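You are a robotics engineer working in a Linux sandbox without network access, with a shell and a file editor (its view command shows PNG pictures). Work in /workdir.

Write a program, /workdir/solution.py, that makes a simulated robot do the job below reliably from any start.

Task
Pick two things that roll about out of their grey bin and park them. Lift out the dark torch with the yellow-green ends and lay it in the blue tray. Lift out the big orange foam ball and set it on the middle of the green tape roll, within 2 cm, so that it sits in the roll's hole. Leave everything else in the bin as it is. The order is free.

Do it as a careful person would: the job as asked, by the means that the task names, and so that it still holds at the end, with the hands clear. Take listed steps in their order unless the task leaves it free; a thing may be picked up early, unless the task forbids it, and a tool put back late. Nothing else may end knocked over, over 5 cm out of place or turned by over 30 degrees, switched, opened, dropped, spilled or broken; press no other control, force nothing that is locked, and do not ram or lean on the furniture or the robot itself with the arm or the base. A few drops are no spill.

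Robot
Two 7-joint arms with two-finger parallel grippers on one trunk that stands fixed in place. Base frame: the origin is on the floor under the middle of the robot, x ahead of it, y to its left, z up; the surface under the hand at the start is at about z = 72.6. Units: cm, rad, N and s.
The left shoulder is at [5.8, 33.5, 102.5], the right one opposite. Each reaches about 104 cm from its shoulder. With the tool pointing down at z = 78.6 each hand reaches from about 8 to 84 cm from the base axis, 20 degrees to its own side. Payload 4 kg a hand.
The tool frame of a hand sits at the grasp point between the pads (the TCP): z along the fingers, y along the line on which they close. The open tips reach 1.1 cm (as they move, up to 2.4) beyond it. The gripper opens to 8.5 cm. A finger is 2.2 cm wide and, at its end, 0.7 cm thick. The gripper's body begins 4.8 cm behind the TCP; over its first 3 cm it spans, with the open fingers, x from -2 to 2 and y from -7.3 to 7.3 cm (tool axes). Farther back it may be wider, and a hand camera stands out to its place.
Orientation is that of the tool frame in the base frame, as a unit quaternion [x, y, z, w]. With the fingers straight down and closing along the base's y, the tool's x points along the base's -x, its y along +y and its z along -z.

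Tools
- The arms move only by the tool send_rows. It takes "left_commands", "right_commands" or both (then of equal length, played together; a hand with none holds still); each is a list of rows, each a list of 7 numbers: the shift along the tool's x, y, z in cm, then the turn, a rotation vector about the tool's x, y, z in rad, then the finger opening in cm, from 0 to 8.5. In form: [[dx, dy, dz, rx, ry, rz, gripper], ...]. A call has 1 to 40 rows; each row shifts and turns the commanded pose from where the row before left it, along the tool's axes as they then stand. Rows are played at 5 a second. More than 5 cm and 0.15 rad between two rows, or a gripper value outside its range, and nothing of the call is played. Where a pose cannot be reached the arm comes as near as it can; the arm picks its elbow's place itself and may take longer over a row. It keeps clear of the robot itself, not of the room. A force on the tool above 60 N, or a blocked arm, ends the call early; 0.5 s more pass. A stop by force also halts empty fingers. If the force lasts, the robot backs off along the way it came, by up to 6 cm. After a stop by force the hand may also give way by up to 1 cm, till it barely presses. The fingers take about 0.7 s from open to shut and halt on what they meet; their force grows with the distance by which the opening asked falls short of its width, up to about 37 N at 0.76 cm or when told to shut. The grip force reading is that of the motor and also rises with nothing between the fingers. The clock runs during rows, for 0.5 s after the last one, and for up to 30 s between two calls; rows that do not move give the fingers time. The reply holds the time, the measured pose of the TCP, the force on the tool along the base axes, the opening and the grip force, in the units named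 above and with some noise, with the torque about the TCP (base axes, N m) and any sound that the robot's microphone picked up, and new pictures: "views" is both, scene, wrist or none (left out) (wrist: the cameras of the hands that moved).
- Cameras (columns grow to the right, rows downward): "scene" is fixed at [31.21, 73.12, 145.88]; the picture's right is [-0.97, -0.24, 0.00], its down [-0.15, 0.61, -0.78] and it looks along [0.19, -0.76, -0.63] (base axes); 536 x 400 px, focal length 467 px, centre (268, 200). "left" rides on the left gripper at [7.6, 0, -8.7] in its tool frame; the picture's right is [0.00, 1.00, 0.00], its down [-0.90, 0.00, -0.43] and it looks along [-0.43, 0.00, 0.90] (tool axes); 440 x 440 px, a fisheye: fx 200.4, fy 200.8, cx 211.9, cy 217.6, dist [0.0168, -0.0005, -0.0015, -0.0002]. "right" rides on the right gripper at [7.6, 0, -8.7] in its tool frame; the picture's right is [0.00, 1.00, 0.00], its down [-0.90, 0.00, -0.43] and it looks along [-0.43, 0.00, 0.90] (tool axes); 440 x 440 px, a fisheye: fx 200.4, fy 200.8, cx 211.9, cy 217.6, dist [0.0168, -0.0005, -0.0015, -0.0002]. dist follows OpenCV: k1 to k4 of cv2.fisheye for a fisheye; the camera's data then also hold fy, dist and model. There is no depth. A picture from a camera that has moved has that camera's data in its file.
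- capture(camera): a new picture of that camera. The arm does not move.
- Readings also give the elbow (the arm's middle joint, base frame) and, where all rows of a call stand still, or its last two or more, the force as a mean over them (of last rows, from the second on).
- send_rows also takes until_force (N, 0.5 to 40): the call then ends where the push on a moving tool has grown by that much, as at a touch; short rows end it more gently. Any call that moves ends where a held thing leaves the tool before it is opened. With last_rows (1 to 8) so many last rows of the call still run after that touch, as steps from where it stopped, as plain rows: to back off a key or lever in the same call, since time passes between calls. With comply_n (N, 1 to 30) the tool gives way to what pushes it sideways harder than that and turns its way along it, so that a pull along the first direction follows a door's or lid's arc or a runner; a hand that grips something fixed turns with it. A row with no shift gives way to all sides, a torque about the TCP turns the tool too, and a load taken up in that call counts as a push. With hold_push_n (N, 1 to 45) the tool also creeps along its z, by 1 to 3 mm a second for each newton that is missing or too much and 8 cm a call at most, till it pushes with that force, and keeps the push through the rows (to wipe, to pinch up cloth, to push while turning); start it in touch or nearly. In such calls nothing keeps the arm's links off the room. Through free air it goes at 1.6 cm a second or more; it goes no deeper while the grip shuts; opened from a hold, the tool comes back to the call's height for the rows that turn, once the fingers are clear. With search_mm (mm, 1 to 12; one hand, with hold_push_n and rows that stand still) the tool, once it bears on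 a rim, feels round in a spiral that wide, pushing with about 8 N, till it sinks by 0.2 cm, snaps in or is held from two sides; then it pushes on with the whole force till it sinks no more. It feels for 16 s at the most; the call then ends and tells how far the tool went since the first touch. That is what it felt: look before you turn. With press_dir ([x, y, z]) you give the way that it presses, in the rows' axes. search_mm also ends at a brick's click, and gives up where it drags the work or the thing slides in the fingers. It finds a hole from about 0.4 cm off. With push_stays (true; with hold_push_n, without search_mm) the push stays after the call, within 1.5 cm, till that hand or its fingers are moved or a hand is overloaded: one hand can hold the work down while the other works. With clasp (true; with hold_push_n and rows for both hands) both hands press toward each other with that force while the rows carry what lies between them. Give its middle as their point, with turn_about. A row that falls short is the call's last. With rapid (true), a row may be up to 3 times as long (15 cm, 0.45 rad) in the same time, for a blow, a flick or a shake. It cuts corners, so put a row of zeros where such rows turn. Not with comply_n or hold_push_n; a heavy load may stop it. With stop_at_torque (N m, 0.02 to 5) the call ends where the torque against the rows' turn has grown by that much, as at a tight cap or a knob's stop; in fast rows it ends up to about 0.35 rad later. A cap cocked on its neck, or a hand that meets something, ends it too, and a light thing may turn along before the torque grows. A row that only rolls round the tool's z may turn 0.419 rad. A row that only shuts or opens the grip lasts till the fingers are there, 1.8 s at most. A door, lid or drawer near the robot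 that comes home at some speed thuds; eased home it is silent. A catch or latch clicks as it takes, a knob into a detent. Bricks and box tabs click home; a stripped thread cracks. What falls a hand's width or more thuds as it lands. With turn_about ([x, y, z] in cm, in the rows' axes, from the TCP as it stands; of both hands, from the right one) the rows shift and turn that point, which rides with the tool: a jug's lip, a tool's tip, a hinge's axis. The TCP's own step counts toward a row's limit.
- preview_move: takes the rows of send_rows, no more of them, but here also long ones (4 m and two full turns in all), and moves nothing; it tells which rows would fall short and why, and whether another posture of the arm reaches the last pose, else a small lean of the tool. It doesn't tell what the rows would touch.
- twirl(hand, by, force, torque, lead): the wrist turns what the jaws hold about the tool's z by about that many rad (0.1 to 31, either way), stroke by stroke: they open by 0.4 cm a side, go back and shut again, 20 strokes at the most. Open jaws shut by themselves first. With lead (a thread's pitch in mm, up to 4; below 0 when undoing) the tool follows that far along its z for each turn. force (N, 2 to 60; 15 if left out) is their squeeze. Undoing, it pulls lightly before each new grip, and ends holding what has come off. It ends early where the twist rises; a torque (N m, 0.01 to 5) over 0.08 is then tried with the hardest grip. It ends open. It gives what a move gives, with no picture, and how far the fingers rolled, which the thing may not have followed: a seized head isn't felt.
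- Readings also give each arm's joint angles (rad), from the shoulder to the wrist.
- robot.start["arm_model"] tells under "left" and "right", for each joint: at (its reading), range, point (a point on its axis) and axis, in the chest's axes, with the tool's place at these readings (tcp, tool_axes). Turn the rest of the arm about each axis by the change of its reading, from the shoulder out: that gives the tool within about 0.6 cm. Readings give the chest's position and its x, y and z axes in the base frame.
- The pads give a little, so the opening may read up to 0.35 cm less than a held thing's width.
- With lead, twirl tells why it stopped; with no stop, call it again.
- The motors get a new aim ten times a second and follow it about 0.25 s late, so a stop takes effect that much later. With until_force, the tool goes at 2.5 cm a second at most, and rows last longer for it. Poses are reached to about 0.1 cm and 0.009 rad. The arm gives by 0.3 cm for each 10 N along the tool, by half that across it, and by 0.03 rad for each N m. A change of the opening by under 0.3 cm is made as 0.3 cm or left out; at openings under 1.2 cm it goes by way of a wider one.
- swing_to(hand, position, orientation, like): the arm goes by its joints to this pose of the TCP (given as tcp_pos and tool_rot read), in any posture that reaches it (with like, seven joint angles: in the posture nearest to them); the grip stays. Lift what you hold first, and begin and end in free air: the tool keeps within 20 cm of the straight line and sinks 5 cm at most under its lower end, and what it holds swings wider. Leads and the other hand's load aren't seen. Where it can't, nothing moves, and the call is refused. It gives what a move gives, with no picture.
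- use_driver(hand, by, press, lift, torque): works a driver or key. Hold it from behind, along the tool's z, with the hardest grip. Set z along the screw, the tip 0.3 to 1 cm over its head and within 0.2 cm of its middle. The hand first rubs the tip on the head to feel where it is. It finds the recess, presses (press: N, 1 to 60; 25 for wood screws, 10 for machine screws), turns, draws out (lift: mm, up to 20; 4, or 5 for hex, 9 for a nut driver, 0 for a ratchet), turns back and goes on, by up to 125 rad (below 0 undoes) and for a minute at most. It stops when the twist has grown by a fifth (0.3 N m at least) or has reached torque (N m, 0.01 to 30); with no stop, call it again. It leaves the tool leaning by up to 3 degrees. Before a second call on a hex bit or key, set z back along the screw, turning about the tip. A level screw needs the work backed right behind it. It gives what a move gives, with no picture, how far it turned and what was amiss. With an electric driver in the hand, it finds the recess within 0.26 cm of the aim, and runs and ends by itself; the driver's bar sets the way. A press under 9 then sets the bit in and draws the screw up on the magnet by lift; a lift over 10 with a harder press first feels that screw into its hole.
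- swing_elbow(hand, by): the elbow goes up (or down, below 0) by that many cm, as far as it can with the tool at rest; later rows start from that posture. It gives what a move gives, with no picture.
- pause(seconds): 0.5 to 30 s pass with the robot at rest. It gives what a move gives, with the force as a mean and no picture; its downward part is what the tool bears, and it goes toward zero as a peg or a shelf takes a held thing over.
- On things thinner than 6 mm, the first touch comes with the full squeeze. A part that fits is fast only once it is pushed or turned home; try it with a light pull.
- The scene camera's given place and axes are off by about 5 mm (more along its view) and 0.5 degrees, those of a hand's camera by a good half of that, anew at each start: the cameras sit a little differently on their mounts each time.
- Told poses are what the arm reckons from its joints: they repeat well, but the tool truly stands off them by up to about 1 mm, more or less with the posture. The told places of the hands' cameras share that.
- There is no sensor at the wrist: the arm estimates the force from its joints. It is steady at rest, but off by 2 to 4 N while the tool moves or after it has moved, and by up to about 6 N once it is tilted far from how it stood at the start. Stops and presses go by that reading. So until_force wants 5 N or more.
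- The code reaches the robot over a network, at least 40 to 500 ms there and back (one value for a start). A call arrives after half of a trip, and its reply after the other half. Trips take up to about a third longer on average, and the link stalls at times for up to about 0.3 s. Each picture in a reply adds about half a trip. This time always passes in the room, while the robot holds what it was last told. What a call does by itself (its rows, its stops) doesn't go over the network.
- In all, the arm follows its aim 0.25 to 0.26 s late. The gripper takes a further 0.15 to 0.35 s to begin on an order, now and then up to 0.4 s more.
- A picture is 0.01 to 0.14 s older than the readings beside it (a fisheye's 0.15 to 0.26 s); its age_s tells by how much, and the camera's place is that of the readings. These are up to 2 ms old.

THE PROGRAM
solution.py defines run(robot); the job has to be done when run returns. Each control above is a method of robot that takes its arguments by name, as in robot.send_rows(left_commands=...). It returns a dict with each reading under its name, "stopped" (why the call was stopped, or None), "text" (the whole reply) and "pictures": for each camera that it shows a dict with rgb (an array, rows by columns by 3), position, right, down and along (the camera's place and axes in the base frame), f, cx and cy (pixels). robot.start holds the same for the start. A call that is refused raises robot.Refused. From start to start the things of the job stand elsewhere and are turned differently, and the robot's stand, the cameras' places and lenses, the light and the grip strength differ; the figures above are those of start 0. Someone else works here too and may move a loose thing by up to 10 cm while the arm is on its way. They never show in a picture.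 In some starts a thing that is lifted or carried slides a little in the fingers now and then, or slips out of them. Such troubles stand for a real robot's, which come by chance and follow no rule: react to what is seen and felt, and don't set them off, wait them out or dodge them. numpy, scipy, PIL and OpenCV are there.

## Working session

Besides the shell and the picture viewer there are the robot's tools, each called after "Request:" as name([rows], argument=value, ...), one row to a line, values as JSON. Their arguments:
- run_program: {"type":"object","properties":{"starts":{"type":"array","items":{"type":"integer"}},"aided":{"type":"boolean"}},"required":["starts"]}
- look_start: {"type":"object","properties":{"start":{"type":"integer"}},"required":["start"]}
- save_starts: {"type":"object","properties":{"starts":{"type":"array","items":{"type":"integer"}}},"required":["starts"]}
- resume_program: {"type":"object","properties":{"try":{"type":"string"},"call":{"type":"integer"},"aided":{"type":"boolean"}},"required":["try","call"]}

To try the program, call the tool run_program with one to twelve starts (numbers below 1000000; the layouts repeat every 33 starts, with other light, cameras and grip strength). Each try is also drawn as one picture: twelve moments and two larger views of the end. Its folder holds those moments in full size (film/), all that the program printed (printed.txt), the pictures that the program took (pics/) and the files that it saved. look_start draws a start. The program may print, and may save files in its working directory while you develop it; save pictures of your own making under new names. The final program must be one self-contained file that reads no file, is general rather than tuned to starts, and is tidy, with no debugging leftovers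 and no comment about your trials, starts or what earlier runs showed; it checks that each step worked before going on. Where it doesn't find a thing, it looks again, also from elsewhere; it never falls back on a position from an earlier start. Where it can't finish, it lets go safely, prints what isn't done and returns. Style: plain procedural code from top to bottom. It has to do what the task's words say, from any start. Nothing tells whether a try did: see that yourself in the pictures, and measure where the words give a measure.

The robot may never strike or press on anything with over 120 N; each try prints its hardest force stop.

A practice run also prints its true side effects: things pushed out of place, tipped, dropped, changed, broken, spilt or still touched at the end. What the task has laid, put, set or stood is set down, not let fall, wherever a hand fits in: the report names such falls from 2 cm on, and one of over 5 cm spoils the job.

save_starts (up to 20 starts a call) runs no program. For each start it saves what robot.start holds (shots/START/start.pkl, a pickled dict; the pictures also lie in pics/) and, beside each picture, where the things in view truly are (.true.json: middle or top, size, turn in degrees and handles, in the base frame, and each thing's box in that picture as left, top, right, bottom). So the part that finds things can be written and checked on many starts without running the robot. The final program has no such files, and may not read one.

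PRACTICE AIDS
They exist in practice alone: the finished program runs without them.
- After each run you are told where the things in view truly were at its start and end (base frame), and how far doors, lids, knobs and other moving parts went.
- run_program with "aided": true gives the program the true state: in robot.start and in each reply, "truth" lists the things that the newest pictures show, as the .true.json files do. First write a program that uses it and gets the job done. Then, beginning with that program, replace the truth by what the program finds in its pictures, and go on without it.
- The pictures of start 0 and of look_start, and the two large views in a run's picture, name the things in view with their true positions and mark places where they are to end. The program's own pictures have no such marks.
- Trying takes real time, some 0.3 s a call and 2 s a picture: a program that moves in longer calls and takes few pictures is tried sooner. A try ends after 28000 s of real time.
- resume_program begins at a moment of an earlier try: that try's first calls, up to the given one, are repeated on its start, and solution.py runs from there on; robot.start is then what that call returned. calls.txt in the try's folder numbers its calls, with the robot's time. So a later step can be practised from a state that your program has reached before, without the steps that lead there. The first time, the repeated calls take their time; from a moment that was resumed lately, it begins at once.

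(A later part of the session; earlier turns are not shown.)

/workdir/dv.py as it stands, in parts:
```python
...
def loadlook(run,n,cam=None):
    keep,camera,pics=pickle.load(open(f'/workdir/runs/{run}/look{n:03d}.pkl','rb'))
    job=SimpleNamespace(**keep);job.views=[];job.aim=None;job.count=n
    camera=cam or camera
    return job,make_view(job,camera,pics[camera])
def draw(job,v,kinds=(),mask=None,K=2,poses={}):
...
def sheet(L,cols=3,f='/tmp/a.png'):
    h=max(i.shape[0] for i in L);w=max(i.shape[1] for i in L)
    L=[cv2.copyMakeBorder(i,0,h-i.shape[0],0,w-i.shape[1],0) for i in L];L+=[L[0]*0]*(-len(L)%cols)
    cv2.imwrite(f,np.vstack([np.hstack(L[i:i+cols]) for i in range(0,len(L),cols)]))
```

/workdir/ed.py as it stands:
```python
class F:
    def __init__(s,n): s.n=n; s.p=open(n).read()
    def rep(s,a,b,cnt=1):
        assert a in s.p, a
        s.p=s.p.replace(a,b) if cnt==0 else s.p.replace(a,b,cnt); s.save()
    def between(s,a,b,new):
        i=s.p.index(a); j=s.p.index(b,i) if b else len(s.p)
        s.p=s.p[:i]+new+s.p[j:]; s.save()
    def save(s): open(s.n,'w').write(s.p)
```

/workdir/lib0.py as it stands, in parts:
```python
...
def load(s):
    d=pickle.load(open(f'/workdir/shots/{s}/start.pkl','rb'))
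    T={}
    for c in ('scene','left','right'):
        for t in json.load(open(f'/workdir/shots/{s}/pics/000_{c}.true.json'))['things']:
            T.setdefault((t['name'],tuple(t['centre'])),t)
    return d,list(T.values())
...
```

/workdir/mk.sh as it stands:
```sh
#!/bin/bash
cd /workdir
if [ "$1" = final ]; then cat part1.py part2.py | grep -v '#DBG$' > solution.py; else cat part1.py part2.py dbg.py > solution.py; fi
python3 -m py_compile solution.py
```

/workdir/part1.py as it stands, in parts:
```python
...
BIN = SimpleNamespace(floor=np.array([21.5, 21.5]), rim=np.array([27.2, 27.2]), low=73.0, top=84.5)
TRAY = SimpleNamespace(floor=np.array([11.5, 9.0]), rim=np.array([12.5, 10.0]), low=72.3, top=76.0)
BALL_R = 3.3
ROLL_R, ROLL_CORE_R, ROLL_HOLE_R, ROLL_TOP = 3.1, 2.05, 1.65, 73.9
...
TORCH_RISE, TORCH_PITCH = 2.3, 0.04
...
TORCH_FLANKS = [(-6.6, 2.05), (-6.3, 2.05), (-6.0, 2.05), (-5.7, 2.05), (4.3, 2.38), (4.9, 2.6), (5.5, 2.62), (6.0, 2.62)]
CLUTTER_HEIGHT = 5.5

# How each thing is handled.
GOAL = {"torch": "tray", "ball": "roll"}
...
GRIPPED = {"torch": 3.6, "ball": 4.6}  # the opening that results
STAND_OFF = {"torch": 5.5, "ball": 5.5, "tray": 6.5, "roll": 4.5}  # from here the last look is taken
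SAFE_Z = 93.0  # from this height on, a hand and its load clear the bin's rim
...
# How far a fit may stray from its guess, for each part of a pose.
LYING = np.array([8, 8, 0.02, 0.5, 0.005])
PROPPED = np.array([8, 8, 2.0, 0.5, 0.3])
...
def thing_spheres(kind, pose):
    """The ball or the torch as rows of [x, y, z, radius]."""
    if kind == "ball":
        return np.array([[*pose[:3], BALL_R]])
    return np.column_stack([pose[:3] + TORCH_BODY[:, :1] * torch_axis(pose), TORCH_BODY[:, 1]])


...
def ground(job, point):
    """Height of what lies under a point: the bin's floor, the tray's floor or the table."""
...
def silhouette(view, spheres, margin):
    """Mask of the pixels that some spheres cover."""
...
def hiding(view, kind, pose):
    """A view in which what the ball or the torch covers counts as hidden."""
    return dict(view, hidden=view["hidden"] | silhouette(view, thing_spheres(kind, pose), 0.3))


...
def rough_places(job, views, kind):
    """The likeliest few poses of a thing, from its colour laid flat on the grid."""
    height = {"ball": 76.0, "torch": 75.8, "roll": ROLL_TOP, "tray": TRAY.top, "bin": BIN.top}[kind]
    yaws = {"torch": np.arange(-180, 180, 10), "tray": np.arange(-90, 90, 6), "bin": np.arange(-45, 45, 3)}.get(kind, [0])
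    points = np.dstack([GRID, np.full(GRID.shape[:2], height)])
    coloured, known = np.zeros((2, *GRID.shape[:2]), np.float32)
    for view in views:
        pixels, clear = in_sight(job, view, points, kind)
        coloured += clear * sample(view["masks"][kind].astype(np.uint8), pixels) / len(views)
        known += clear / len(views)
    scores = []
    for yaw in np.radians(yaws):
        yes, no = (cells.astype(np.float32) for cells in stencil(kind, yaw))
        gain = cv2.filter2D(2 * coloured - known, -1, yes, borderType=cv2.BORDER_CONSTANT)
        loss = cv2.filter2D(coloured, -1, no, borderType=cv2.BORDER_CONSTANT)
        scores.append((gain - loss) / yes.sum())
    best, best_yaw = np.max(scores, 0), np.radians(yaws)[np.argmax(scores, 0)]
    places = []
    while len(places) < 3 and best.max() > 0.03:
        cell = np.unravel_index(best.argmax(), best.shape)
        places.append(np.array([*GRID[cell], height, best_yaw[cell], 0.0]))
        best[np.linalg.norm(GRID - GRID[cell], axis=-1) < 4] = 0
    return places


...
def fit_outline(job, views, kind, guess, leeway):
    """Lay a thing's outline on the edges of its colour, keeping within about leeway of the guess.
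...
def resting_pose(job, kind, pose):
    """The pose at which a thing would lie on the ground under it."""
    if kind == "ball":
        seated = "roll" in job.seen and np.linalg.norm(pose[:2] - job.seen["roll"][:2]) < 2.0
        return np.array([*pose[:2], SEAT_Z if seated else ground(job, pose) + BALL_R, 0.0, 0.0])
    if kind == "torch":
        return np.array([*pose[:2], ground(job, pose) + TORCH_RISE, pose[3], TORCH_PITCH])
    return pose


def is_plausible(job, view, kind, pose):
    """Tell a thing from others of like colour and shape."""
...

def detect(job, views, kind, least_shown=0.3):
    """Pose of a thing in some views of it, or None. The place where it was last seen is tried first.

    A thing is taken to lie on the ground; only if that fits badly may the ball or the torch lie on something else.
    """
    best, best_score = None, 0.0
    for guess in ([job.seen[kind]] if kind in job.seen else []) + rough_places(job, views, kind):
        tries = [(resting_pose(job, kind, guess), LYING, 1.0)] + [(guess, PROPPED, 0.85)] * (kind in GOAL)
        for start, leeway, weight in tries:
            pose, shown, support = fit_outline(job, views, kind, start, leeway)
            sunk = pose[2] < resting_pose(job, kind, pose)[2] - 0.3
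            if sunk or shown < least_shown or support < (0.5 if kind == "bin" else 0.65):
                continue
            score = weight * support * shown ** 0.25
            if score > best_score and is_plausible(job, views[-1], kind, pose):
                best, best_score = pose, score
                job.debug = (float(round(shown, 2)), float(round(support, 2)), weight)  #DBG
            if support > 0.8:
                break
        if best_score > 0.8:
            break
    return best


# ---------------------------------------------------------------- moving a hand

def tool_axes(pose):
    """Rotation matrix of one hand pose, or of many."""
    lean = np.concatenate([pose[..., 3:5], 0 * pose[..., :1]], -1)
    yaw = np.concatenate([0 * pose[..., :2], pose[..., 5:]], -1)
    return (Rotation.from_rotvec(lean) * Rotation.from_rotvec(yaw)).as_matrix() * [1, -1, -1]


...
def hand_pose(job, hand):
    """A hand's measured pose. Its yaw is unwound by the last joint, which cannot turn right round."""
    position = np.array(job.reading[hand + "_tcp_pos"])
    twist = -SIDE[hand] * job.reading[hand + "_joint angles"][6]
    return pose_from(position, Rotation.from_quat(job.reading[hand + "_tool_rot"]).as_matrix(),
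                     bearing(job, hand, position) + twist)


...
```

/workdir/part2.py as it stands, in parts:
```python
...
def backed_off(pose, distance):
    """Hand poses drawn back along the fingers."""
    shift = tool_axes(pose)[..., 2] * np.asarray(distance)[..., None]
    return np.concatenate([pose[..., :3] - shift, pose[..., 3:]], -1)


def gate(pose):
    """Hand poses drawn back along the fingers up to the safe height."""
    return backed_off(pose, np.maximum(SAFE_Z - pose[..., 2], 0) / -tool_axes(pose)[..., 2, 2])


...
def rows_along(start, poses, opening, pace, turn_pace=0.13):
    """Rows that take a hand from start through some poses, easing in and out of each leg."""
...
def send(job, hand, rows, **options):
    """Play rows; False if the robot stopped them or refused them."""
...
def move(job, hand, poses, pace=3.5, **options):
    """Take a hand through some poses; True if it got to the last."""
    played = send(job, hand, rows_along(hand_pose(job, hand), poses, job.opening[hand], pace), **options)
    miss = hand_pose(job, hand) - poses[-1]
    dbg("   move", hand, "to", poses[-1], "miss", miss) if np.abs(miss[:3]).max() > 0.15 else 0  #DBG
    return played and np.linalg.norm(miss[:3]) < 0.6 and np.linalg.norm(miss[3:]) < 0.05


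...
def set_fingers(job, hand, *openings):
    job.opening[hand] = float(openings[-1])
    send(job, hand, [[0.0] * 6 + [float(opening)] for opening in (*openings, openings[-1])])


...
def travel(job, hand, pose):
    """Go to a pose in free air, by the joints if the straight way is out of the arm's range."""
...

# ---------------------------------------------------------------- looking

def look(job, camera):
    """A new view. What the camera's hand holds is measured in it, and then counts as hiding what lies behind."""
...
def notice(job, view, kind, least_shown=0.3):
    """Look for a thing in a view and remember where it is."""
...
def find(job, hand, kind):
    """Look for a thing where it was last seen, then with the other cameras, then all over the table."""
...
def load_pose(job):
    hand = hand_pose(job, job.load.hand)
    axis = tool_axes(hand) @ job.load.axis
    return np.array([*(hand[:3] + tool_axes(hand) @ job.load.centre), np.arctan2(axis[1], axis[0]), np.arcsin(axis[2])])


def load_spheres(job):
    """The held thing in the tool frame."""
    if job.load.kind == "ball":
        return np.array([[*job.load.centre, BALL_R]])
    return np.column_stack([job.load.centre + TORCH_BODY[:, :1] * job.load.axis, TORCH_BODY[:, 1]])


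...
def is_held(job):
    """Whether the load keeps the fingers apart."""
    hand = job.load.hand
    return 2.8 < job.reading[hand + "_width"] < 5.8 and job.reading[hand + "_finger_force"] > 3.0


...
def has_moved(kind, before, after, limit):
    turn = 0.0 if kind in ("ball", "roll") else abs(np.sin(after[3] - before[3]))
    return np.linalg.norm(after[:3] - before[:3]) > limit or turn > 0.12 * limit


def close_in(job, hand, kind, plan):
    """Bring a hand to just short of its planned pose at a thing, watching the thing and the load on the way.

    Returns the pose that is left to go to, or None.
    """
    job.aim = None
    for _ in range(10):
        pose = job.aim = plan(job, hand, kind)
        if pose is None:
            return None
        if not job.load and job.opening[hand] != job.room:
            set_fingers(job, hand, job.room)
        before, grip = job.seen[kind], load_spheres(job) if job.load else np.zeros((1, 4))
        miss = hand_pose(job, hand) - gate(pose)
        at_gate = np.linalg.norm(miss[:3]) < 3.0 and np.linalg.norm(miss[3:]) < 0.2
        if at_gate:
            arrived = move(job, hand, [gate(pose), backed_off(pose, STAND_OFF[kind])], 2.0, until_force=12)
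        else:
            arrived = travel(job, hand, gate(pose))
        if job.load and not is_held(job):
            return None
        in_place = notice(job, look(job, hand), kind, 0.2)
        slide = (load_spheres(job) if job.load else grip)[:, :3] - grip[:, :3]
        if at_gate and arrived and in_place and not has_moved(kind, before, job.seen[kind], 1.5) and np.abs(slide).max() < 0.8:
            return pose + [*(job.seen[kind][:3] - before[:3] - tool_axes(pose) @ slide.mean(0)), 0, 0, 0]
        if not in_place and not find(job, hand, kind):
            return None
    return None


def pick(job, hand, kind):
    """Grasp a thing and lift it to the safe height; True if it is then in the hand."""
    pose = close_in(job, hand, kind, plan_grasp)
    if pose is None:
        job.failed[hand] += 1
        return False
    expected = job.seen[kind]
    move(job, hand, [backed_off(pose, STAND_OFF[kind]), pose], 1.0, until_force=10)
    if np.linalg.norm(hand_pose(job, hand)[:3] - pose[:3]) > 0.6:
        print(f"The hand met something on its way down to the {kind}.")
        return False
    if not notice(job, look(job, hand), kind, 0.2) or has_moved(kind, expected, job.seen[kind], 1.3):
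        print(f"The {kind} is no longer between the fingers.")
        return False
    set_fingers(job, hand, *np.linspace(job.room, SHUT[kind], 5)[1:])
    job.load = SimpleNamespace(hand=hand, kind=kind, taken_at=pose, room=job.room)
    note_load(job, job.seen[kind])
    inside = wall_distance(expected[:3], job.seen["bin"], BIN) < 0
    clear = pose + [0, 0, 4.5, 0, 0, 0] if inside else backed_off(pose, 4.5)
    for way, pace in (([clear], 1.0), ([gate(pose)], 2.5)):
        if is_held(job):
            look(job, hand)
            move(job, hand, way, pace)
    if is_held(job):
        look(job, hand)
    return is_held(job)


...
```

View /tmp/a.png

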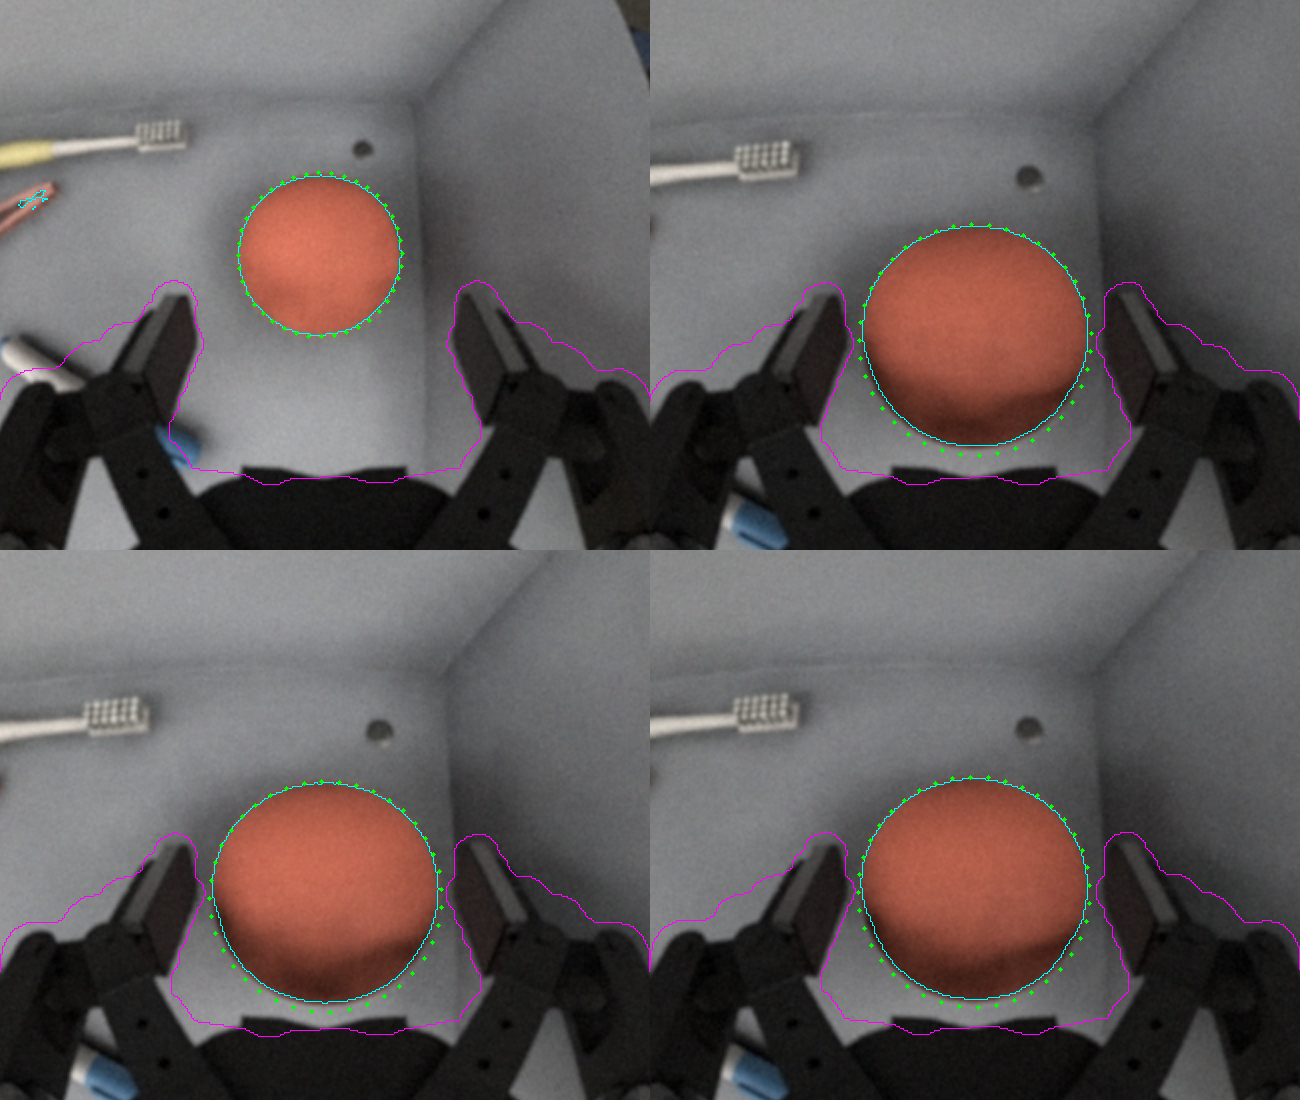

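```bash
cd /workdir && python3 - <<'EOF'
from dv import *
import glob
for n in (15,19,23):
    j,v=loadlook('009_start18',n)
    g=resting_pose(j,'ball',j.seen['ball'])
    for lw in (LYING,PROPPED): 
        r=fit_outline(j,[v],'ball',g,lw);print(n,r,is_plausible(j,v,'ball',r[0]))
    print(j.mount)
# depth bias of a free fit in all close views
import re
for f in sorted(glob.glob('runs/00[789]_*/log.txt')):
    run=f.split('/')[1];ns=[int(x) for x in re.findall(r'#(\d+) right ball',open(f).read())][1:5];o=run
    for n in ns:
        j,v=loadlook(run,n);t=np.array([*j.truth['big foam ball']['centre'],0,0])
        q=fit_outline(j,[v],'ball',t,PROPPED)[0];d=np.linalg.norm(t[:3]-v['position'])
        disc=silhouette(v,thing_spheres('ball',q),-0.8)>v['hidden']
        o+='  %4.1f:%5.2f h%4.1f'%(d,np.linalg.norm(q[:3]-v['position'])-d,np.median(v['hue'][disc]))
    print(o,j.mount['right'])
EOF
```

```text
15 (array([87.8 , -9.79, 76.28,  0.  ,  0.  ]), np.float64(1.0), np.float64(0.625)) True
15 (array([87.9 , -9.85, 75.86,  0.  ,  0.  ]), np.float64(1.0), np.float64(1.0)) True
{'left': array([0.15, 0.21, 0.02]), 'right': array([ 0.06,  0.  , -0.04])}
19 (array([87.82, -9.77, 76.28,  0.  ,  0.  ]), np.float64(1.0), np.float64(0.6)) True
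19 (array([87.91, -9.83, 75.87,  0.  ,  0.  ]), np.float64(1.0), np.float64(1.0)) True
{'left': array([0.15, 0.21, 0.02]), 'right': array([ 0.06,  0.  , -0.04])}
23 (array([87.84, -9.81, 76.27,  0.  ,  0.  ]), np.float64(1.0), np.float64(0.925)) True
23 (array([87.88, -9.85, 75.89,  0.  ,  0.  ]), np.float64(1.0), np.float64(1.0)) True
{'left': array([0.15, 0.21, 0.02]), 'right': array([ 0.06,  0.  , -0.04])}
007_start1  39.4:-0.52 h 9.1  31.4:-0.43 h 9.2  16.4:-0.17 h 8.6  11.8: 0.11 h 8.4 [-0.12  0.18  0.32]
007_start2  38.9: 0.11 h 9.1  30.6: 0.05 h 9.2  16.6: 0.01 h 8.5  12.1: 0.19 h 8.2 [0.63 0.51 0.02]
007_start3  38.1: 0.54 h 9.0  28.5: 0.20 h 9.1  16.1: 0.27 h 8.3  11.5: 0.19 h 7.9 [-0.06  0.27  0.11]
007_start4  37.4:-0.10 h 9.2  27.6:-0.18 h 9.2  16.7:-0.00 h 8.6  12.2: 0.04 h 8.0 [0.   0.06 0.09]
007_start5  37.7:-0.36 h 9.1  28.2:-0.34 h 9.0  16.3:-0.16 h 8.5  11.7:-0.04 h 8.1 [-0.3   0.    0.36]
007_start6  36.3:-0.18 h 8.7  26.5:-0.19 h 8.7  16.0:-0.12 h 8.3  11.5:-0.04 h 7.7 [-0.03  0.36  0.2 ]
008_start10  37.8: 0.14 h 9.4  28.0: 0.07 h 9.4  16.3: 0.08 h 8.7  11.7: 0.13 h 8.3 [0.18 0.27 0.07]
008_start11  36.1:-0.05 h 9.3  26.3:-0.07 h 9.3  15.8:-0.07 h 8.6  11.4:-0.04 h 8.3 [0.   0.3  0.41]
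008_start12  36.6:-0.02 h 9.1  26.6:-0.11 h 9.1  15.5:-0.06 h 8.6  10.9: 0.01 h 8.2 [-0.15 -0.15  0.77]
008_start13  37.6:-0.00 h 9.3  27.6:-0.23 h 9.3  16.8:-0.08 h 8.8  12.2: 0.05 h 8.3 [0.15 0.27 0.09]
008_start14  37.8:-0.35 h 9.0  28.1:-0.23 h 9.8  16.4:-0.19 h 8.2  11.8: 0.04 h 7.8 [ 0.06 -0.03  0.45]
008_start7  38.8:-0.42 h 8.6  29.2:-0.50 h 8.5  16.5:-0.18 h 8.0  12.1:-0.04 h 7.7 [-0.09 -0.3   0.2 ]
008_start8  36.5:-0.08 h 8.5  26.8:-0.10 h 8.7  16.4: 0.00 h 8.3  11.8: 0.07 h 7.9 [ 0.06  0.   -0.04]
008_start9  39.5:-0.62 h 9.0  30.0:-0.53 h 8.9  16.5:-0.22 h 8.5  11.9:-0.13 h 8.2 [0.06 0.15 0.36]
009_start12  36.6: 0.02 h 9.1  26.6:-0.03 h 9.0  15.6: 0.03 h 8.4  10.9: 0.03 h 8.2 [-0.15 -0.15  0.77]
009_start15  36.5: 0.12 h 8.7  26.7: 0.01 h 8.8  16.4: 0.10 h 8.3  11.8: 0.12 h 7.6 [-0.15 -0.03 -0.07]
009_start16  37.3:-0.20 h 9.3  27.1: 0.01 h 9.5  16.1: 0.08 h 8.6  11.7: 0.02 h 8.6 [-0.09  0.12  0.14]
009_start17  37.0:-0.13 h 8.9  27.1: 0.03 h 8.9  16.0: 0.07 h 8.2  11.4: 0.11 h 8.0 [-0.12 -0.12  0.27]
009_start18  39.0: 0.18 h 9.0  30.6: 0.17 h 9.1  16.3: 0.26 h 8.4  11.7: 0.44 h 8.1 [ 0.06  0.   -0.04]
```

```bash
cd /workdir && python3 - <<'EOF'
from ed import F
a=F('part1.py');b=F('part2.py')
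a.between('def detect(','# ------','''def detect(job, views, kind, least_shown=0.3):
    """Pose of a thing in some views of it, or None. The place where it was last seen is tried first.

    A thing is taken to lie on the ground; only if that fits badly may the ball or the torch lie on something else.
    """
    best, best_score, eye = None, 0.0, views[-1]["position"]
    for guess in ([job.seen[kind]] if kind in job.seen else []) + rough_places(job, views, kind):
        tries = [(resting_pose(job, kind, guess), LYING, 1.0)] + [(guess, PROPPED, 0.85)] * (kind in GOAL)
        for start, leeway, weight in tries:
            pose, shown, support = fit_outline(job, views, kind, start, leeway)
            rise = pose[2] - resting_pose(job, kind, pose)[2]
            if rise < -1.0 or shown < least_shown or support < (0.5 if kind == "bin" else 0.65):
                continue
            if rise < 0.5:
                pose[:3] -= rise * (eye - pose[:3]) / (eye[2] - pose[2])
            score = weight * support * shown ** 0.25
            if score > best_score and is_plausible(job, views[-1], kind, pose):
                best, best_score = pose, score
                job.debug = (float(round(shown, 2)), float(round(support, 2)), weight)  #DBG
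            if support > 0.8:
                break
        if best_score > 0.8:
            break
    return best


''')
a.rep('LYING = np.array([8, 8, 0.02, 0.5, 0.005])','LYING = np.array([8, 8, 0.05, 0.5, 0.005])')
a.rep('''        return np.array([*pose[:2], ground(job, pose) + TORCH_RISE, pose[3], TORCH_PITCH])
    return pose
''','''        return np.array([*pose[:2], ground(job, pose) + TORCH_RISE, pose[3], TORCH_PITCH])
    return np.array([*pose[:2], LEVEL[kind], pose[3], 0.0])
''')
a.rep('''    height = {"ball": 76.0, "torch": 75.8, "roll": ROLL_TOP, "tray": TRAY.top, "bin": BIN.top}[kind]
''','''    height = LEVEL[kind]
''')
a.rep('CLUTTER_HEIGHT = 5.5\n','CLUTTER_HEIGHT = 5.5\nLEVEL = {"ball": 76.0, "torch": 75.8, "roll": ROLL_TOP, "tray": TRAY.top, "bin": BIN.top}  # where each outline lies\n')
b.rep('''    played = send(job, hand, rows_along(hand_pose(job, hand), poses, job.opening[hand], pace), **options)
''','''    rows = rows_along(hand_pose(job, hand), poses, job.opening[hand], pace)
    played = send(job, hand, rows + [[0.0] * 6 + [job.opening[hand]]], **options)
''')
EOF
./mk.sh && cat > treg.py <<'EOF'
# replay all logged single-view detections against the truth
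import glob,re,sys
from dv import *
NM={"ball": "big foam ball", "torch": "torch", "roll": "insulating tape", "tray": "sorting tray"}
R={}
for f in sorted(sum([glob.glob('runs/%s_*/log.txt'%g) for g in sys.argv[1:]],[])):
    run=f.split('/')[1]
    for n,cam,kind in re.findall(r'#(\d+) (left|right) (\w+)',open(f).read()):
        n=int(n)
        if n==0: continue
        j,v=loadlook(run,n)
        if NM[kind] not in j.truth: continue
        t=j.truth[NM[kind]]
        if j.load: v=hiding(v,j.load.kind,load_pose(j))
        elif kind in('tray','roll'):
            k={'tray':'torch','roll':'ball'}[kind];q=detect(j,[v],k)
            if q is not None: v=hiding(v,k,q)
        q=detect(j,[v],kind,0.2)
        if q is None: R.setdefault(kind+' none',[]).append((run,n));continue
        e=np.linalg.norm(q[:2]-t['centre'][:2]);R.setdefault(kind,[]).append((e,*j.debug))
        if e>0.8 or j.debug[1]<0.75 or j.debug[2]<1: print(run,n,kind,q[:3]-t['centre'],j.debug)
for k,x in R.items():
    if 'none' in k: print(k,len(x),x[:30])
    else: x=np.array(x);print(k,len(x),'err mean %.2f max %.2f'%(x[:,0].mean(),x[:,0].max()),'support pct',np.percentile(x[:,2],[0,5,25,50]))
EOF
python3 treg.py 007 008 009
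```

```text
008_start11 10 tray [-0.4  -5.33  2.  ] (0.36, 0.9, 1.0)
008_start13 24 torch [-0.01  0.73 -0.1 ] (1.0, 0.73, 1.0)
008_start14 9 tray [-0.13 -0.23  2.  ] (0.7, 0.72, 1.0)
008_start14 13 torch [ 0.03 -0.63 -0.1 ] (1.0, 0.89, 0.85)
008_start14 25 torch [ 0.05 -0.61 -0.1 ] (1.0, 0.84, 0.85)
torch 119 err mean 0.38 max 0.73 support pct [0.73 0.84 0.95 1.  ]
tray 93 err mean 0.35 max 5.34 support pct [0.72 0.85 1.   1.  ]
ball 103 err mean 0.20 max 0.67 support pct [0.98 1.   1.   1.  ]
roll 38 err mean 0.17 max 0.42 support pct [0.85 0.88 0.97 1.  ]
roll none 20 [('007_start1', 21), ('007_start2', 21), ('007_start3', 21), ('007_start4', 21), ('007_start5', 21), ('007_start6', 21), ('008_start10', 21), ('008_start11', 22), ('008_start12', 22), ('008_start13', 22), ('008_start14', 23), ('008_start7', 20), ('008_start7', 21), ('008_start8', 21), ('008_start9', 21), ('009_start12', 21), ('009_start15', 21), ('009_start16', 21), ('009_start17', 21), ('009_start18', 29)]
```

```bash
cd /workdir && grep "#10 " runs/008_start11/log.txt; grep "#20 \|plan roll" runs/008_start7/log.txt; grep -h "#20 right roll" runs/00[789]*/log.txt | cut -c50-75 | tr '\n' ' '; python3 - <<'EOF'
from dv import *
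L=[]
for run,n,k in (('008_start11',10,'tray'),('008_start7',20,'roll'),('008_start14',9,'tray'),('008_start14',13,'torch')):
    j,v=loadlook(run,n)
    if j.load: v=hiding(v,j.load.kind,load_pose(j))
    print(run,n,fit_outline(j,[v],k,resting_pose(j,k,j.seen[k]),LYING))
    L.append(draw(j,v,[k],k,K=2)[100:800,80:800])
sheet(L,2)
EOF
```

```text
   #10 left tray [34.98  8.45 75.95  1.45  0.  ] (0.59, 0.79, 1.0) truth [34.9, 8.5, 74.0] 173.0
   plan roll [ 47.06 -25.19  78.18   0.4   -0.24   0.7 ] cost 0.42 gap 3.0 reach 34.3 clutter [0.]
   plan roll [ 47.39 -24.87  78.25   0.4   -0.24   0.7 ] cost 0.51 gap 2.7 reach 34.6 clutter [0.]
   #20 right roll [ 47.64 -24.47  73.89   0.     0.  ] (0.29, 1.0, 1.0) truth [47.5, -24.6, 72.9] 50.0
0.  ] (0.34, 1.0, 1.0) tru 0.  ] (0.46, 1.0, 1.0) tru 0.  ] (0.39, 1.0, 1.0) tru 0.  ] (0.46, 0.92, 1.0) tr 0.  ] (0.45, 1.0, 1.0) tru 0.  ] (0.54, 0.93, 1.0) tr  (0.39, 1.0, 1.0) truth [3 0.  ] (1.0, 0.93, 1.0) tru  (1.0, 1.0, 1.0) truth [38  (1.0, 1.0, 1.0) truth [37 0.  ] (0.29, 1.0, 1.0) tru 0.  ] (0.48, 1.0, 1.0) tru 0.  ] (0.5, 1.0, 1.0) trut  (0.36, 1.0, 1.0) truth [3 0.  ] (0.39, 0.95, 1.0) tr 0.  ] (0.23, 1.0, 1.0) tru 0.  ] (0.41, 1.0, 1.0) tru 008_start11 10 (array([35.04,  8.42, 75.9 ,  1.45,  0.  ]), np.float64(0.5892857142857143), np.float64(0.7878787878787878))
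008_start7 20 (array([ 47.63, -24.47,  73.9 ,   0.  ,   0.  ]), np.float64(0.16071428571428573), np.float64(1.0))
008_start14 9 (array([33.98, 11.91, 75.9 ,  1.36,  0.  ]), np.float64(0.6964285714285714), np.float64(0.717948717948718))
008_start14 13 (array([33.74, 11.74, 74.59, -1.44,  0.04]), np.float64(1.0), np.float64(0.7027027027027027))
```

View /tmp/a.png

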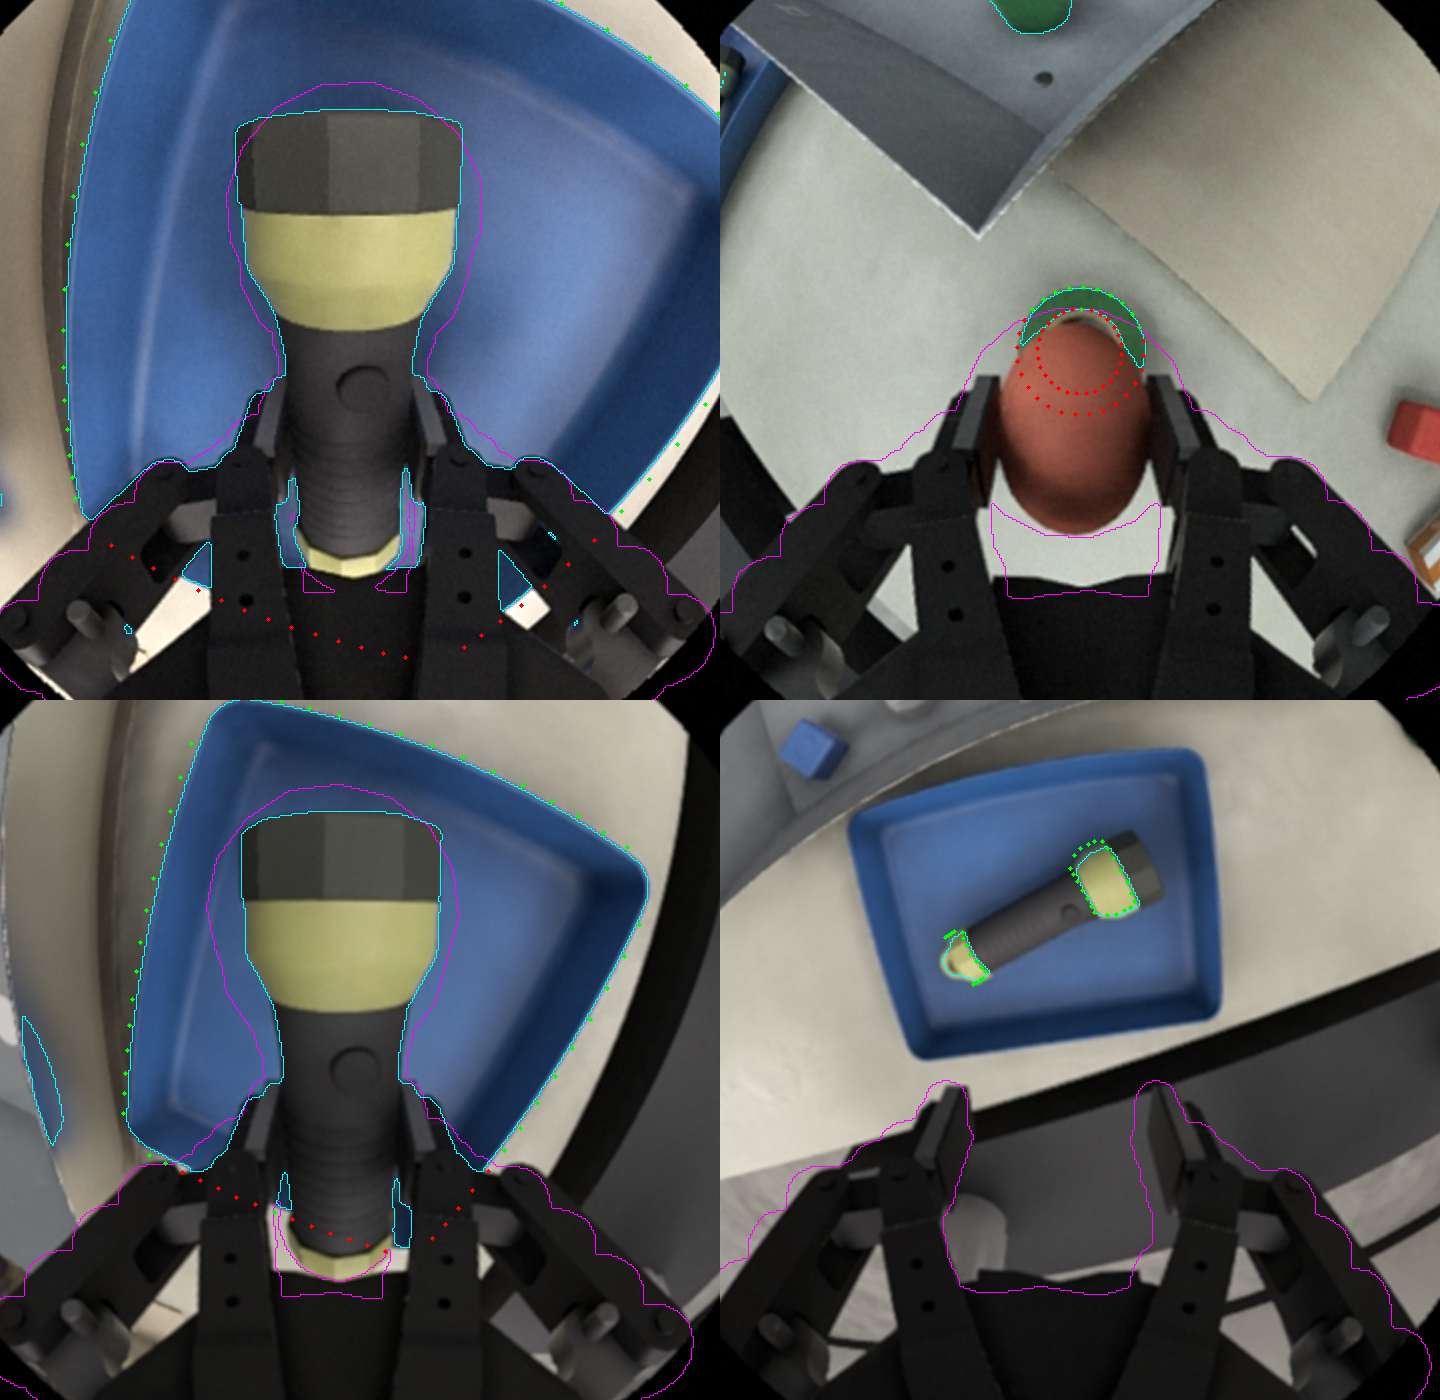

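```bash
cd /workdir && python3 - <<'EOF'
import glob,re
from dv import *
D=[]
for f in sorted(glob.glob('runs/00[789]_*/log.txt')):
    run=f.split('/')[1]
    for n in re.findall(r'#(\d+) left tray',open(f).read())[1:5]:
        j,v=loadlook(run,int(n))
        if j.load: v=hiding(v,'torch',load_pose(j))
        D.append((j,v))
for rim in ((12.5,10),(12.4,9.9),(12.3,9.8),(12.2,9.7),(12.3,9.9),(12.4,9.8)):
    S.TRAY.rim=np.array(rim);o=[]
    for j,v in D:
        q,sh,su=fit_outline(j,[v],'tray',resting_pose(j,'tray',j.seen['tray']),LYING)
        o.append((q[2],su,np.linalg.norm(q[:2]-j.truth['sorting tray']['centre'][:2])))
    o=np.array(o);print(rim,o.mean(0),o.min(0))
EOF
```

```text
(12.5, 10) [75.92  0.97  0.29] [75.77  0.72  0.02]
(12.4, 9.9) [75.96  0.99  0.29] [75.83  0.86  0.03]
(12.3, 9.8) [76.02  0.99  0.3 ] [75.9   0.79  0.03]
(12.2, 9.7) [76.07  0.96  0.34] [75.93  0.74  0.04]
(12.3, 9.9) [75.97  0.98  0.31] [75.83  0.79  0.04]
(12.4, 9.8) [76.01  0.99  0.28] [75.87  0.89  0.03]
```

```bash
cd /workdir && python3 - <<'EOF'
from ed import F
a=F('part1.py');b=F('part2.py')
a.rep('rim=np.array([12.5, 10.0])','rim=np.array([12.4, 9.85])')
a.rep('"roll": 4.5}','"roll": 6.0}')
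a.rep('''    for guess in ([job.seen[kind]] if kind in job.seen else []) + rough_places(job, views, kind):
        tries = [(resting_pose(job, kind, guess), LYING, 1.0)] + [(guess, PROPPED, 0.85)] * (kind in GOAL)
''','''    known = [job.seen[kind]] if kind in job.seen else []
    for rank, guess in enumerate(known + rough_places(job, views, kind)):
        tries = [(resting_pose(job, kind, guess), LYING, 1.0)] + [(guess, PROPPED, 0.85)] * (kind in GOAL)
''')
a.rep('score = weight * support * shown ** 0.25','score = weight * support * shown ** 0.25 * (1.0 if rank == 0 else 0.9)')
b.between('def close_in(','def pick(','''def close_in(job, hand, kind, plan):
    """Bring a hand to just short of its planned pose at a thing, watching the thing and the load on the way.

    Returns the pose that is left to go to, or None.
    """
    job.aim, hard_to_see = None, False
    for _ in range(10):
        pose = job.aim = plan(job, hand, kind)
        if pose is None:
            return None
        if not job.load and job.opening[hand] != job.room:
            set_fingers(job, hand, job.room)
        before, grip = job.seen[kind], load_spheres(job) if job.load else np.zeros((1, 4))
        miss = hand_pose(job, hand) - gate(pose)
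        at_gate = np.linalg.norm(miss[:3]) < 3.0 and np.linalg.norm(miss[3:]) < 0.2
        if at_gate:
            arrived = move(job, hand, [gate(pose), backed_off(pose, STAND_OFF[kind])], 2.0, until_force=12)
        else:
            arrived = travel(job, hand, gate(pose))
        if job.load and not is_held(job):
            return None
        if not notice(job, look(job, hand), kind, 0.15) and not hard_to_see:
            if not find(job, hand, kind):
                return None
            hard_to_see = not has_moved(kind, before, job.seen[kind], 1.0)
            continue
        slide = (load_spheres(job) if job.load else grip)[:, :3] - grip[:, :3]
        if at_gate and arrived and not has_moved(kind, before, job.seen[kind], 1.5) and np.abs(slide).max() < 0.8:
            return pose + [*(job.seen[kind][:3] - before[:3] - tool_axes(pose) @ slide.mean(0)), 0, 0, 0]
    return None


''')
b.rep('''    if not notice(job, look(job, hand), kind, 0.2) or has_moved(kind, expected, job.seen[kind], 1.3):
''','''    if notice(job, look(job, hand), kind, 0.15) and has_moved(kind, expected, job.seen[kind], 1.3):
''')
EOF
./mk.sh && python3 treg.py 007 008 009 | cut -c1-300 && python3 tvis.py | grep -c "\- " 
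```

```text
008_start13 24 torch [-0.01  0.73 -0.1 ] (1.0, 0.73, 1.0)
008_start14 13 torch [ 0.03 -0.63 -0.1 ] (1.0, 0.89, 0.85)
008_start14 25 torch [ 0.05 -0.61 -0.1 ] (1.0, 0.84, 0.85)
torch 119 err mean 0.38 max 0.73 support pct [0.73 0.84 0.95 1.  ]
tray 93 err mean 0.29 max 0.57 support pct [0.94 0.97 1.   1.  ]
ball 103 err mean 0.20 max 0.67 support pct [0.98 1.   1.   1.  ]
roll 38 err mean 0.17 max 0.42 support pct [0.85 0.88 0.97 1.  ]
roll none 20 [('007_start1', 21), ('007_start2', 21), ('007_start3', 21), ('007_start4', 21), ('007_start5', 21), ('007_start6', 21), ('008_start10', 21), ('008_start11', 22), ('008_start12', 22), ('008_start13', 22), ('008_start14', 23), ('008_start7', 20), ('008_start7', 21), ('008_start8', 21), (
22
```

Request:
run_program(starts=[18,19,20,21,22], aided=true)

```text
start 18: the program ran to its end; ended at 132 s after 78 calls; force stops 0; side effects: none; picture: runs/010_start18/film.png
truly, at the start (base frame, cm): torch middle [70.7, 23.0, 75.3], turned -4.0 degrees; sorting tray middle [38.5, 36.0, 74.0], turned -157.0 degrees; big foam ball middle [87.8, -9.8, 76.3], turned -150.0 degrees; insulating tape middle [33.4, -27.1, 72.9], turned 94.0 degrees; pill bottle lid middle [58.3, 14.5, 77.7], turned 110.0 degrees; toy block middle [58.4, 23.2, 74.5], turned -62.0 degrees; pill bottle middle [58.3, 14.5, 75.5], turned 110.0 degrees; stacking cup middle [62.0, -8.0, 75.1], turned -90.0 degrees; long toy block middle [72.5, -9.5, 74.5], turned -75.0 degrees; sleeved eraser middle [66.5, 3.5, 73.6], turned -40.0 degrees; long toy block middle [58.0, -44.0, 73.5], turned -65.0 degrees; marker cap middle [78.9, -2.2, 73.9], turned 158.0 degrees; small eraser middle [83.4, 25.3, 73.7], turned -86.0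 degrees; clip box middle [55.5, -52.2, 73.3], turned -10.0 degrees
truly, at the end (base frame, cm): torch middle [38.3, 36.0, 74.7], turned -57.0 degrees; sorting tray middle [38.5, 36.0, 74.0], turned -157.0 degrees; big foam ball middle [33.4, -27.1, 76.7], turned -132.0 degrees; insulating tape middle [33.4, -27.1, 72.9], turned 94.0 degrees; torch button middle [39.0, 33.8, 76.7], slid to -0.0 (shut 0.0, open 0.2); clip box middle [55.5, -52.2, 73.3], turned -10.0 degrees; long toy block middle [58.0, -44.0, 73.5], turned -65.0 degrees; kitchen scale tare button middle [56.4, -72.0, 73.9], slid to -0.0 (shut 0.0, open 0.2); kitchen scale middle [65.0, -66.5, 72.9], turned -90.0 degrees
truly, parts that move: kitchen scale tare button slides from 0 (shut) to 2 (open) mm: -0 at the start, -0 to -0 on the way, -0 at the end; torch button slides from 0 (shut) to 2 (open) mm: -0 at the start, -0 to -0 on the way, -0 at the end; tape measure tab slides from 0 (shut) to 110 (open) mm: -0 at the start, -0 to -0 on the way, -0 at the end; peg jaw turns from 0 (shut) to 22 (open) degrees: -0 at the start, -0 to -0 on the way, -0 at the end
Done: the torch rests at the tray.
Done: the ball rests at the roll.

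start 19: the program ran to its end; ended at 137 s after 78 calls; force stops 0; side effects: none; picture: runs/010_start19/film.png
truly, at the start (base frame, cm): torch middle [70.7, 23.0, 75.3], turned -4.0 degrees; sorting tray middle [35.9, 17.4, 74.0], turned -152.0 degrees; big foam ball middle [86.7, -9.2, 76.3], turned 20.0 degrees; insulating tape middle [45.6, -6.3, 72.9], turned 17.0 degrees; pill bottle lid middle [58.3, 14.5, 77.7], turned 110.0 degrees; toy block middle [58.4, 23.2, 74.5], turned -62.0 degrees; pill bottle middle [58.3, 14.5, 75.5], turned 110.0 degrees; stacking cup middle [62.0, -8.0, 75.1], turned -90.0 degrees; sleeved eraser middle [66.5, 3.5, 73.6], turned -40.0 degrees; long toy block middle [72.5, -9.5, 74.5], turned -75.0 degrees
truly, at the end (base frame, cm): torch middle [36.1, 17.7, 74.7], turned -52.0 degrees; sorting tray middle [35.9, 17.4, 74.0], turned -152.0 degrees; big foam ball middle [45.6, -6.3, 76.7], turned 10.0 degrees; insulating tape middle [45.6, -6.3, 72.9], turned 17.0 degrees; clip box middle [55.5, -52.2, 73.3], turned -10.0 degrees; long toy block middle [58.0, -44.0, 73.5], turned -65.0 degrees; kitchen scale tare button middle [56.4, -72.0, 73.9], slid to -0.0 (shut 0.0, open 0.2); kitchen scale middle [65.0, -66.5, 72.9], turned -90.0 degrees
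truly, parts that move: kitchen scale tare button slides from 0 (shut) to 2 (open) mm: -0 at the start, -0 to -0 on the way, -0 at the end; torch button slides from 0 (shut) to 2 (open) mm: -0 at the start, -0 to -0 on the way, -0 at the end; tape measure tab slides from 0 (shut) to 110 (open) mm: -0 at the start, -0 to -0 on the way, -0 at the end; peg jaw turns from 0 (shut) to 22 (open) degrees: -0 at the start, -0 to -0 on the way, -0 at the end
Done: the torch rests at the tray.
Done: the ball rests at the roll.

start 20: the program ran to its end; ended at 160 s after 78 calls; force stops 0; side effects: none; picture: runs/010_start20/film.png
truly, at the start (base frame, cm): torch middle [65.7, 18.0, 75.3], turned -4.0 degrees; sorting tray middle [31.7, 2.4, 74.0], turned -21.0 degrees; big foam ball middle [85.1, -14.4, 76.3], turned 146.0 degrees; insulating tape middle [33.8, -31.0, 72.9], turned -157.0 degrees; stacking cup middle [57.0, -13.0, 75.1], turned -90.0 degrees; pill bottle lid middle [53.3, 9.5, 77.7], turned 110.0 degrees; long toy block middle [67.5, -14.5, 74.5], turned -75.0 degrees; toy block middle [53.4, 18.2, 74.5], turned -62.0 degrees; pill bottle middle [53.3, 9.5, 75.5], turned 110.0 degrees; long toy block middle [53.0, -49.0, 73.5], turned -65.0 degrees; sleeved eraser middle [61.5, -1.5, 73.6], turned -40.0 degrees; torch button middle [67.8, 17.2, 77.3], slid to -0.0 (shut 0.0, open 0.2); marker cap middle [73.9, -7.2, 73.9], turned 158.0 degrees; checker board middle [67.5, -50.0, 72.5], turned -86.0 degrees; clip box middle [50.5, -57.2, 73.3], turned -10.0 degrees; marker middle [75.9, -2.5, 73.7], turned 158.0 degrees
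truly, at the end (base frame, cm): torch middle [31.7, 2.6, 74.7], turned -92.0 degrees; sorting tray middle [31.7, 2.4, 74.0], turned -21.0 degrees; big foam ball middle [33.8, -30.9, 76.7], turned 146.0 degrees; insulating tape middle [33.8, -30.9, 72.9], turned -157.0 degrees; clip box middle [50.5, -57.2, 73.3], turned -10.0 degrees; long toy block middle [53.0, -49.0, 73.5], turned -65.0 degrees; kitchen scale tare button middle [51.4, -77.0, 73.9], slid to -0.0 (shut 0.0, open 0.2); kitchen scale middle [60.0, -71.5, 72.9], turned -90.0 degrees; checker board middle [67.5, -50.0, 72.5], turned -86.0 degrees
truly, parts that move: torch button slides from 0 (shut) to 2 (open) mm: -0 at the start, -0 to -0 on the way, -0 at the end; kitchen scale tare button slides from 0 (shut) to 2 (open) mm: -0 at the start, -0 to -0 on the way, -0 at the end; tape measure tab slides from 0 (shut) to 110 (open) mm: -0 at the start, -0 to -0 on the way, -0 at the end; peg jaw turns from 0 (shut) to 22 (open) degrees: -0 at the start, -0 to -0 on the way, -0 at the end
Done: the torch rests at the tray.
Done: the ball rests at the roll.

start 21: the program ran to its end; ended at 127 s after 78 calls; force stops 0; side effects: none; picture: runs/010_start21/film.png
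truly, at the start (base frame, cm): torch middle [65.7, 23.0, 75.3], turned -4.0 degrees; sorting tray middle [33.5, 38.1, 74.0], turned -67.0 degrees; big foam ball middle [76.2, -10.2, 76.3], turned -162.0 degrees; insulating tape middle [22.7, 0.9, 72.9], turned 41.0 degrees; toy block middle [53.4, 23.2, 74.5], turned -62.0 degrees; pill bottle lid middle [53.3, 14.5, 77.7], turned 110.0 degrees; torch button middle [67.8, 22.2, 77.3], slid to -0.0 (shut 0.0, open 0.2); stacking cup middle [57.0, -8.0, 75.1], turned -90.0 degrees; pill bottle middle [53.3, 14.5, 75.5], turned 110.0 degrees; sleeved eraser middle [61.5, 3.5, 73.6], turned -40.0 degrees; small eraser middle [78.4, 25.3, 73.7], turned -86.0 degrees; long toy block middle [67.5, -9.5, 74.5], turned -75.0 degrees; small pale toy block middle [81.7, 25.1, 74.3], turned -82.0 degrees
truly, at the end (base frame, cm): torch middle [33.3, 38.0, 74.7], turned 22.0 degrees; sorting tray middle [33.5, 38.1, 74.0], turned -67.0 degrees; big foam ball middle [22.7, 0.9, 76.7], turned -146.0 degrees; insulating tape middle [22.7, 0.9, 72.9], turned 41.0 degrees; torch button middle [35.6, 38.3, 76.7], slid to -0.0 (shut 0.0, open 0.2); clip box middle [50.5, -52.2, 73.3], turned -10.0 degrees; long toy block middle [53.0, -44.0, 73.5], turned -65.0 degrees; kitchen scale tare button middle [51.4, -72.0, 73.9], slid to -0.0 (shut 0.0, open 0.2); kitchen scale middle [60.0, -66.5, 72.9], turned -90.0 degrees; checker board middle [67.5, -45.0, 72.5], turned -86.0 degrees; toy block middle [53.4, 23.2, 74.5], turned -62.0 degrees
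truly, parts that move: torch button slides from 0 (shut) to 2 (open) mm: -0 at the start, -0 to -0 on the way, -0 at the end; kitchen scale tare button slides from 0 (shut) to 2 (open) mm: -0 at the start, -0 to -0 on the way, -0 at the end; tape measure tab slides from 0 (shut) to 110 (open) mm: -0 at the start, -0 to -0 on the way, -0 at the end; peg jaw turns from 0 (shut) to 22 (open) degrees: -0 at the start, -0 to -0 on the way, -0 at the end
Done: the torch rests at the tray.
Done: the ball rests at the roll.

start 22: the program ran to its end; ended at 183 s after 114 calls; force stops 0; side effects: none; picture: runs/010_start22/film.png
truly, at the start (base frame, cm): torch middle [70.7, 18.0, 75.3], turned -4.0 degrees; sorting tray middle [36.4, 26.8, 74.0], turned 135.0 degrees; big foam ball middle [89.0, -14.8, 76.3], turned -91.0 degrees; insulating tape middle [46.5, -32.3, 72.9], turned 106.0 degrees; pill bottle lid middle [58.3, 9.5, 77.7], turned 110.0 degrees; stacking cup middle [62.0, -13.0, 75.1], turned -90.0 degrees; pill bottle middle [58.3, 9.5, 75.5], turned 110.0 degrees; toy block middle [58.4, 18.2, 74.5], turned -62.0 degrees; long toy block middle [72.5, -14.5, 74.5], turned -75.0 degrees; sleeved eraser middle [66.5, -1.5, 73.6], turned -40.0 degrees; marker cap middle [78.9, -7.2, 73.9], turned 158.0 degrees; long toy block middle [58.0, -49.0, 73.5], turned -65.0 degrees
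truly, at the end (base frame, cm): torch middle [36.0, 26.5, 74.7], turned 66.0 degrees; sorting tray middle [36.4, 26.8, 74.0], turned 135.0 degrees; big foam ball middle [46.5, -32.3, 76.7], turned -59.0 degrees; insulating tape middle [46.5, -32.3, 72.9], turned 106.0 degrees; clip box middle [55.5, -57.2, 73.3], turned -10.0 degrees; long toy block middle [58.0, -49.0, 73.5], turned -65.0 degrees; torch button middle [36.3, 28.7, 76.7], slid to -0.0 (shut 0.0, open 0.2); kitchen scale tare button middle [56.4, -77.0, 73.9], slid to -0.0 (shut 0.0, open 0.2); kitchen scale middle [65.0, -71.5, 72.9], turned -90.0 degrees
truly, parts that move: kitchen scale tare button slides from 0 (shut) to 2 (open) mm: -0 at the start, -0 to -0 on the way, -0 at the end; torch button slides from 0 (shut) to 2 (open) mm: -0 at the start, -0 to -0 on the way, -0 at the end; tape measure tab slides from 0 (shut) to 110 (open) mm: -0 at the start, -0 to -0 on the way, -0 at the end; peg jaw turns from 0 (shut) to 22 (open) degrees: -0 at the start, -0 to -0 on the way, -0 at the end
The torch is not in the fingers.
The torch is not in the fingers.
Done: the torch rests at the tray.
Done: the ball rests at the roll.
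```

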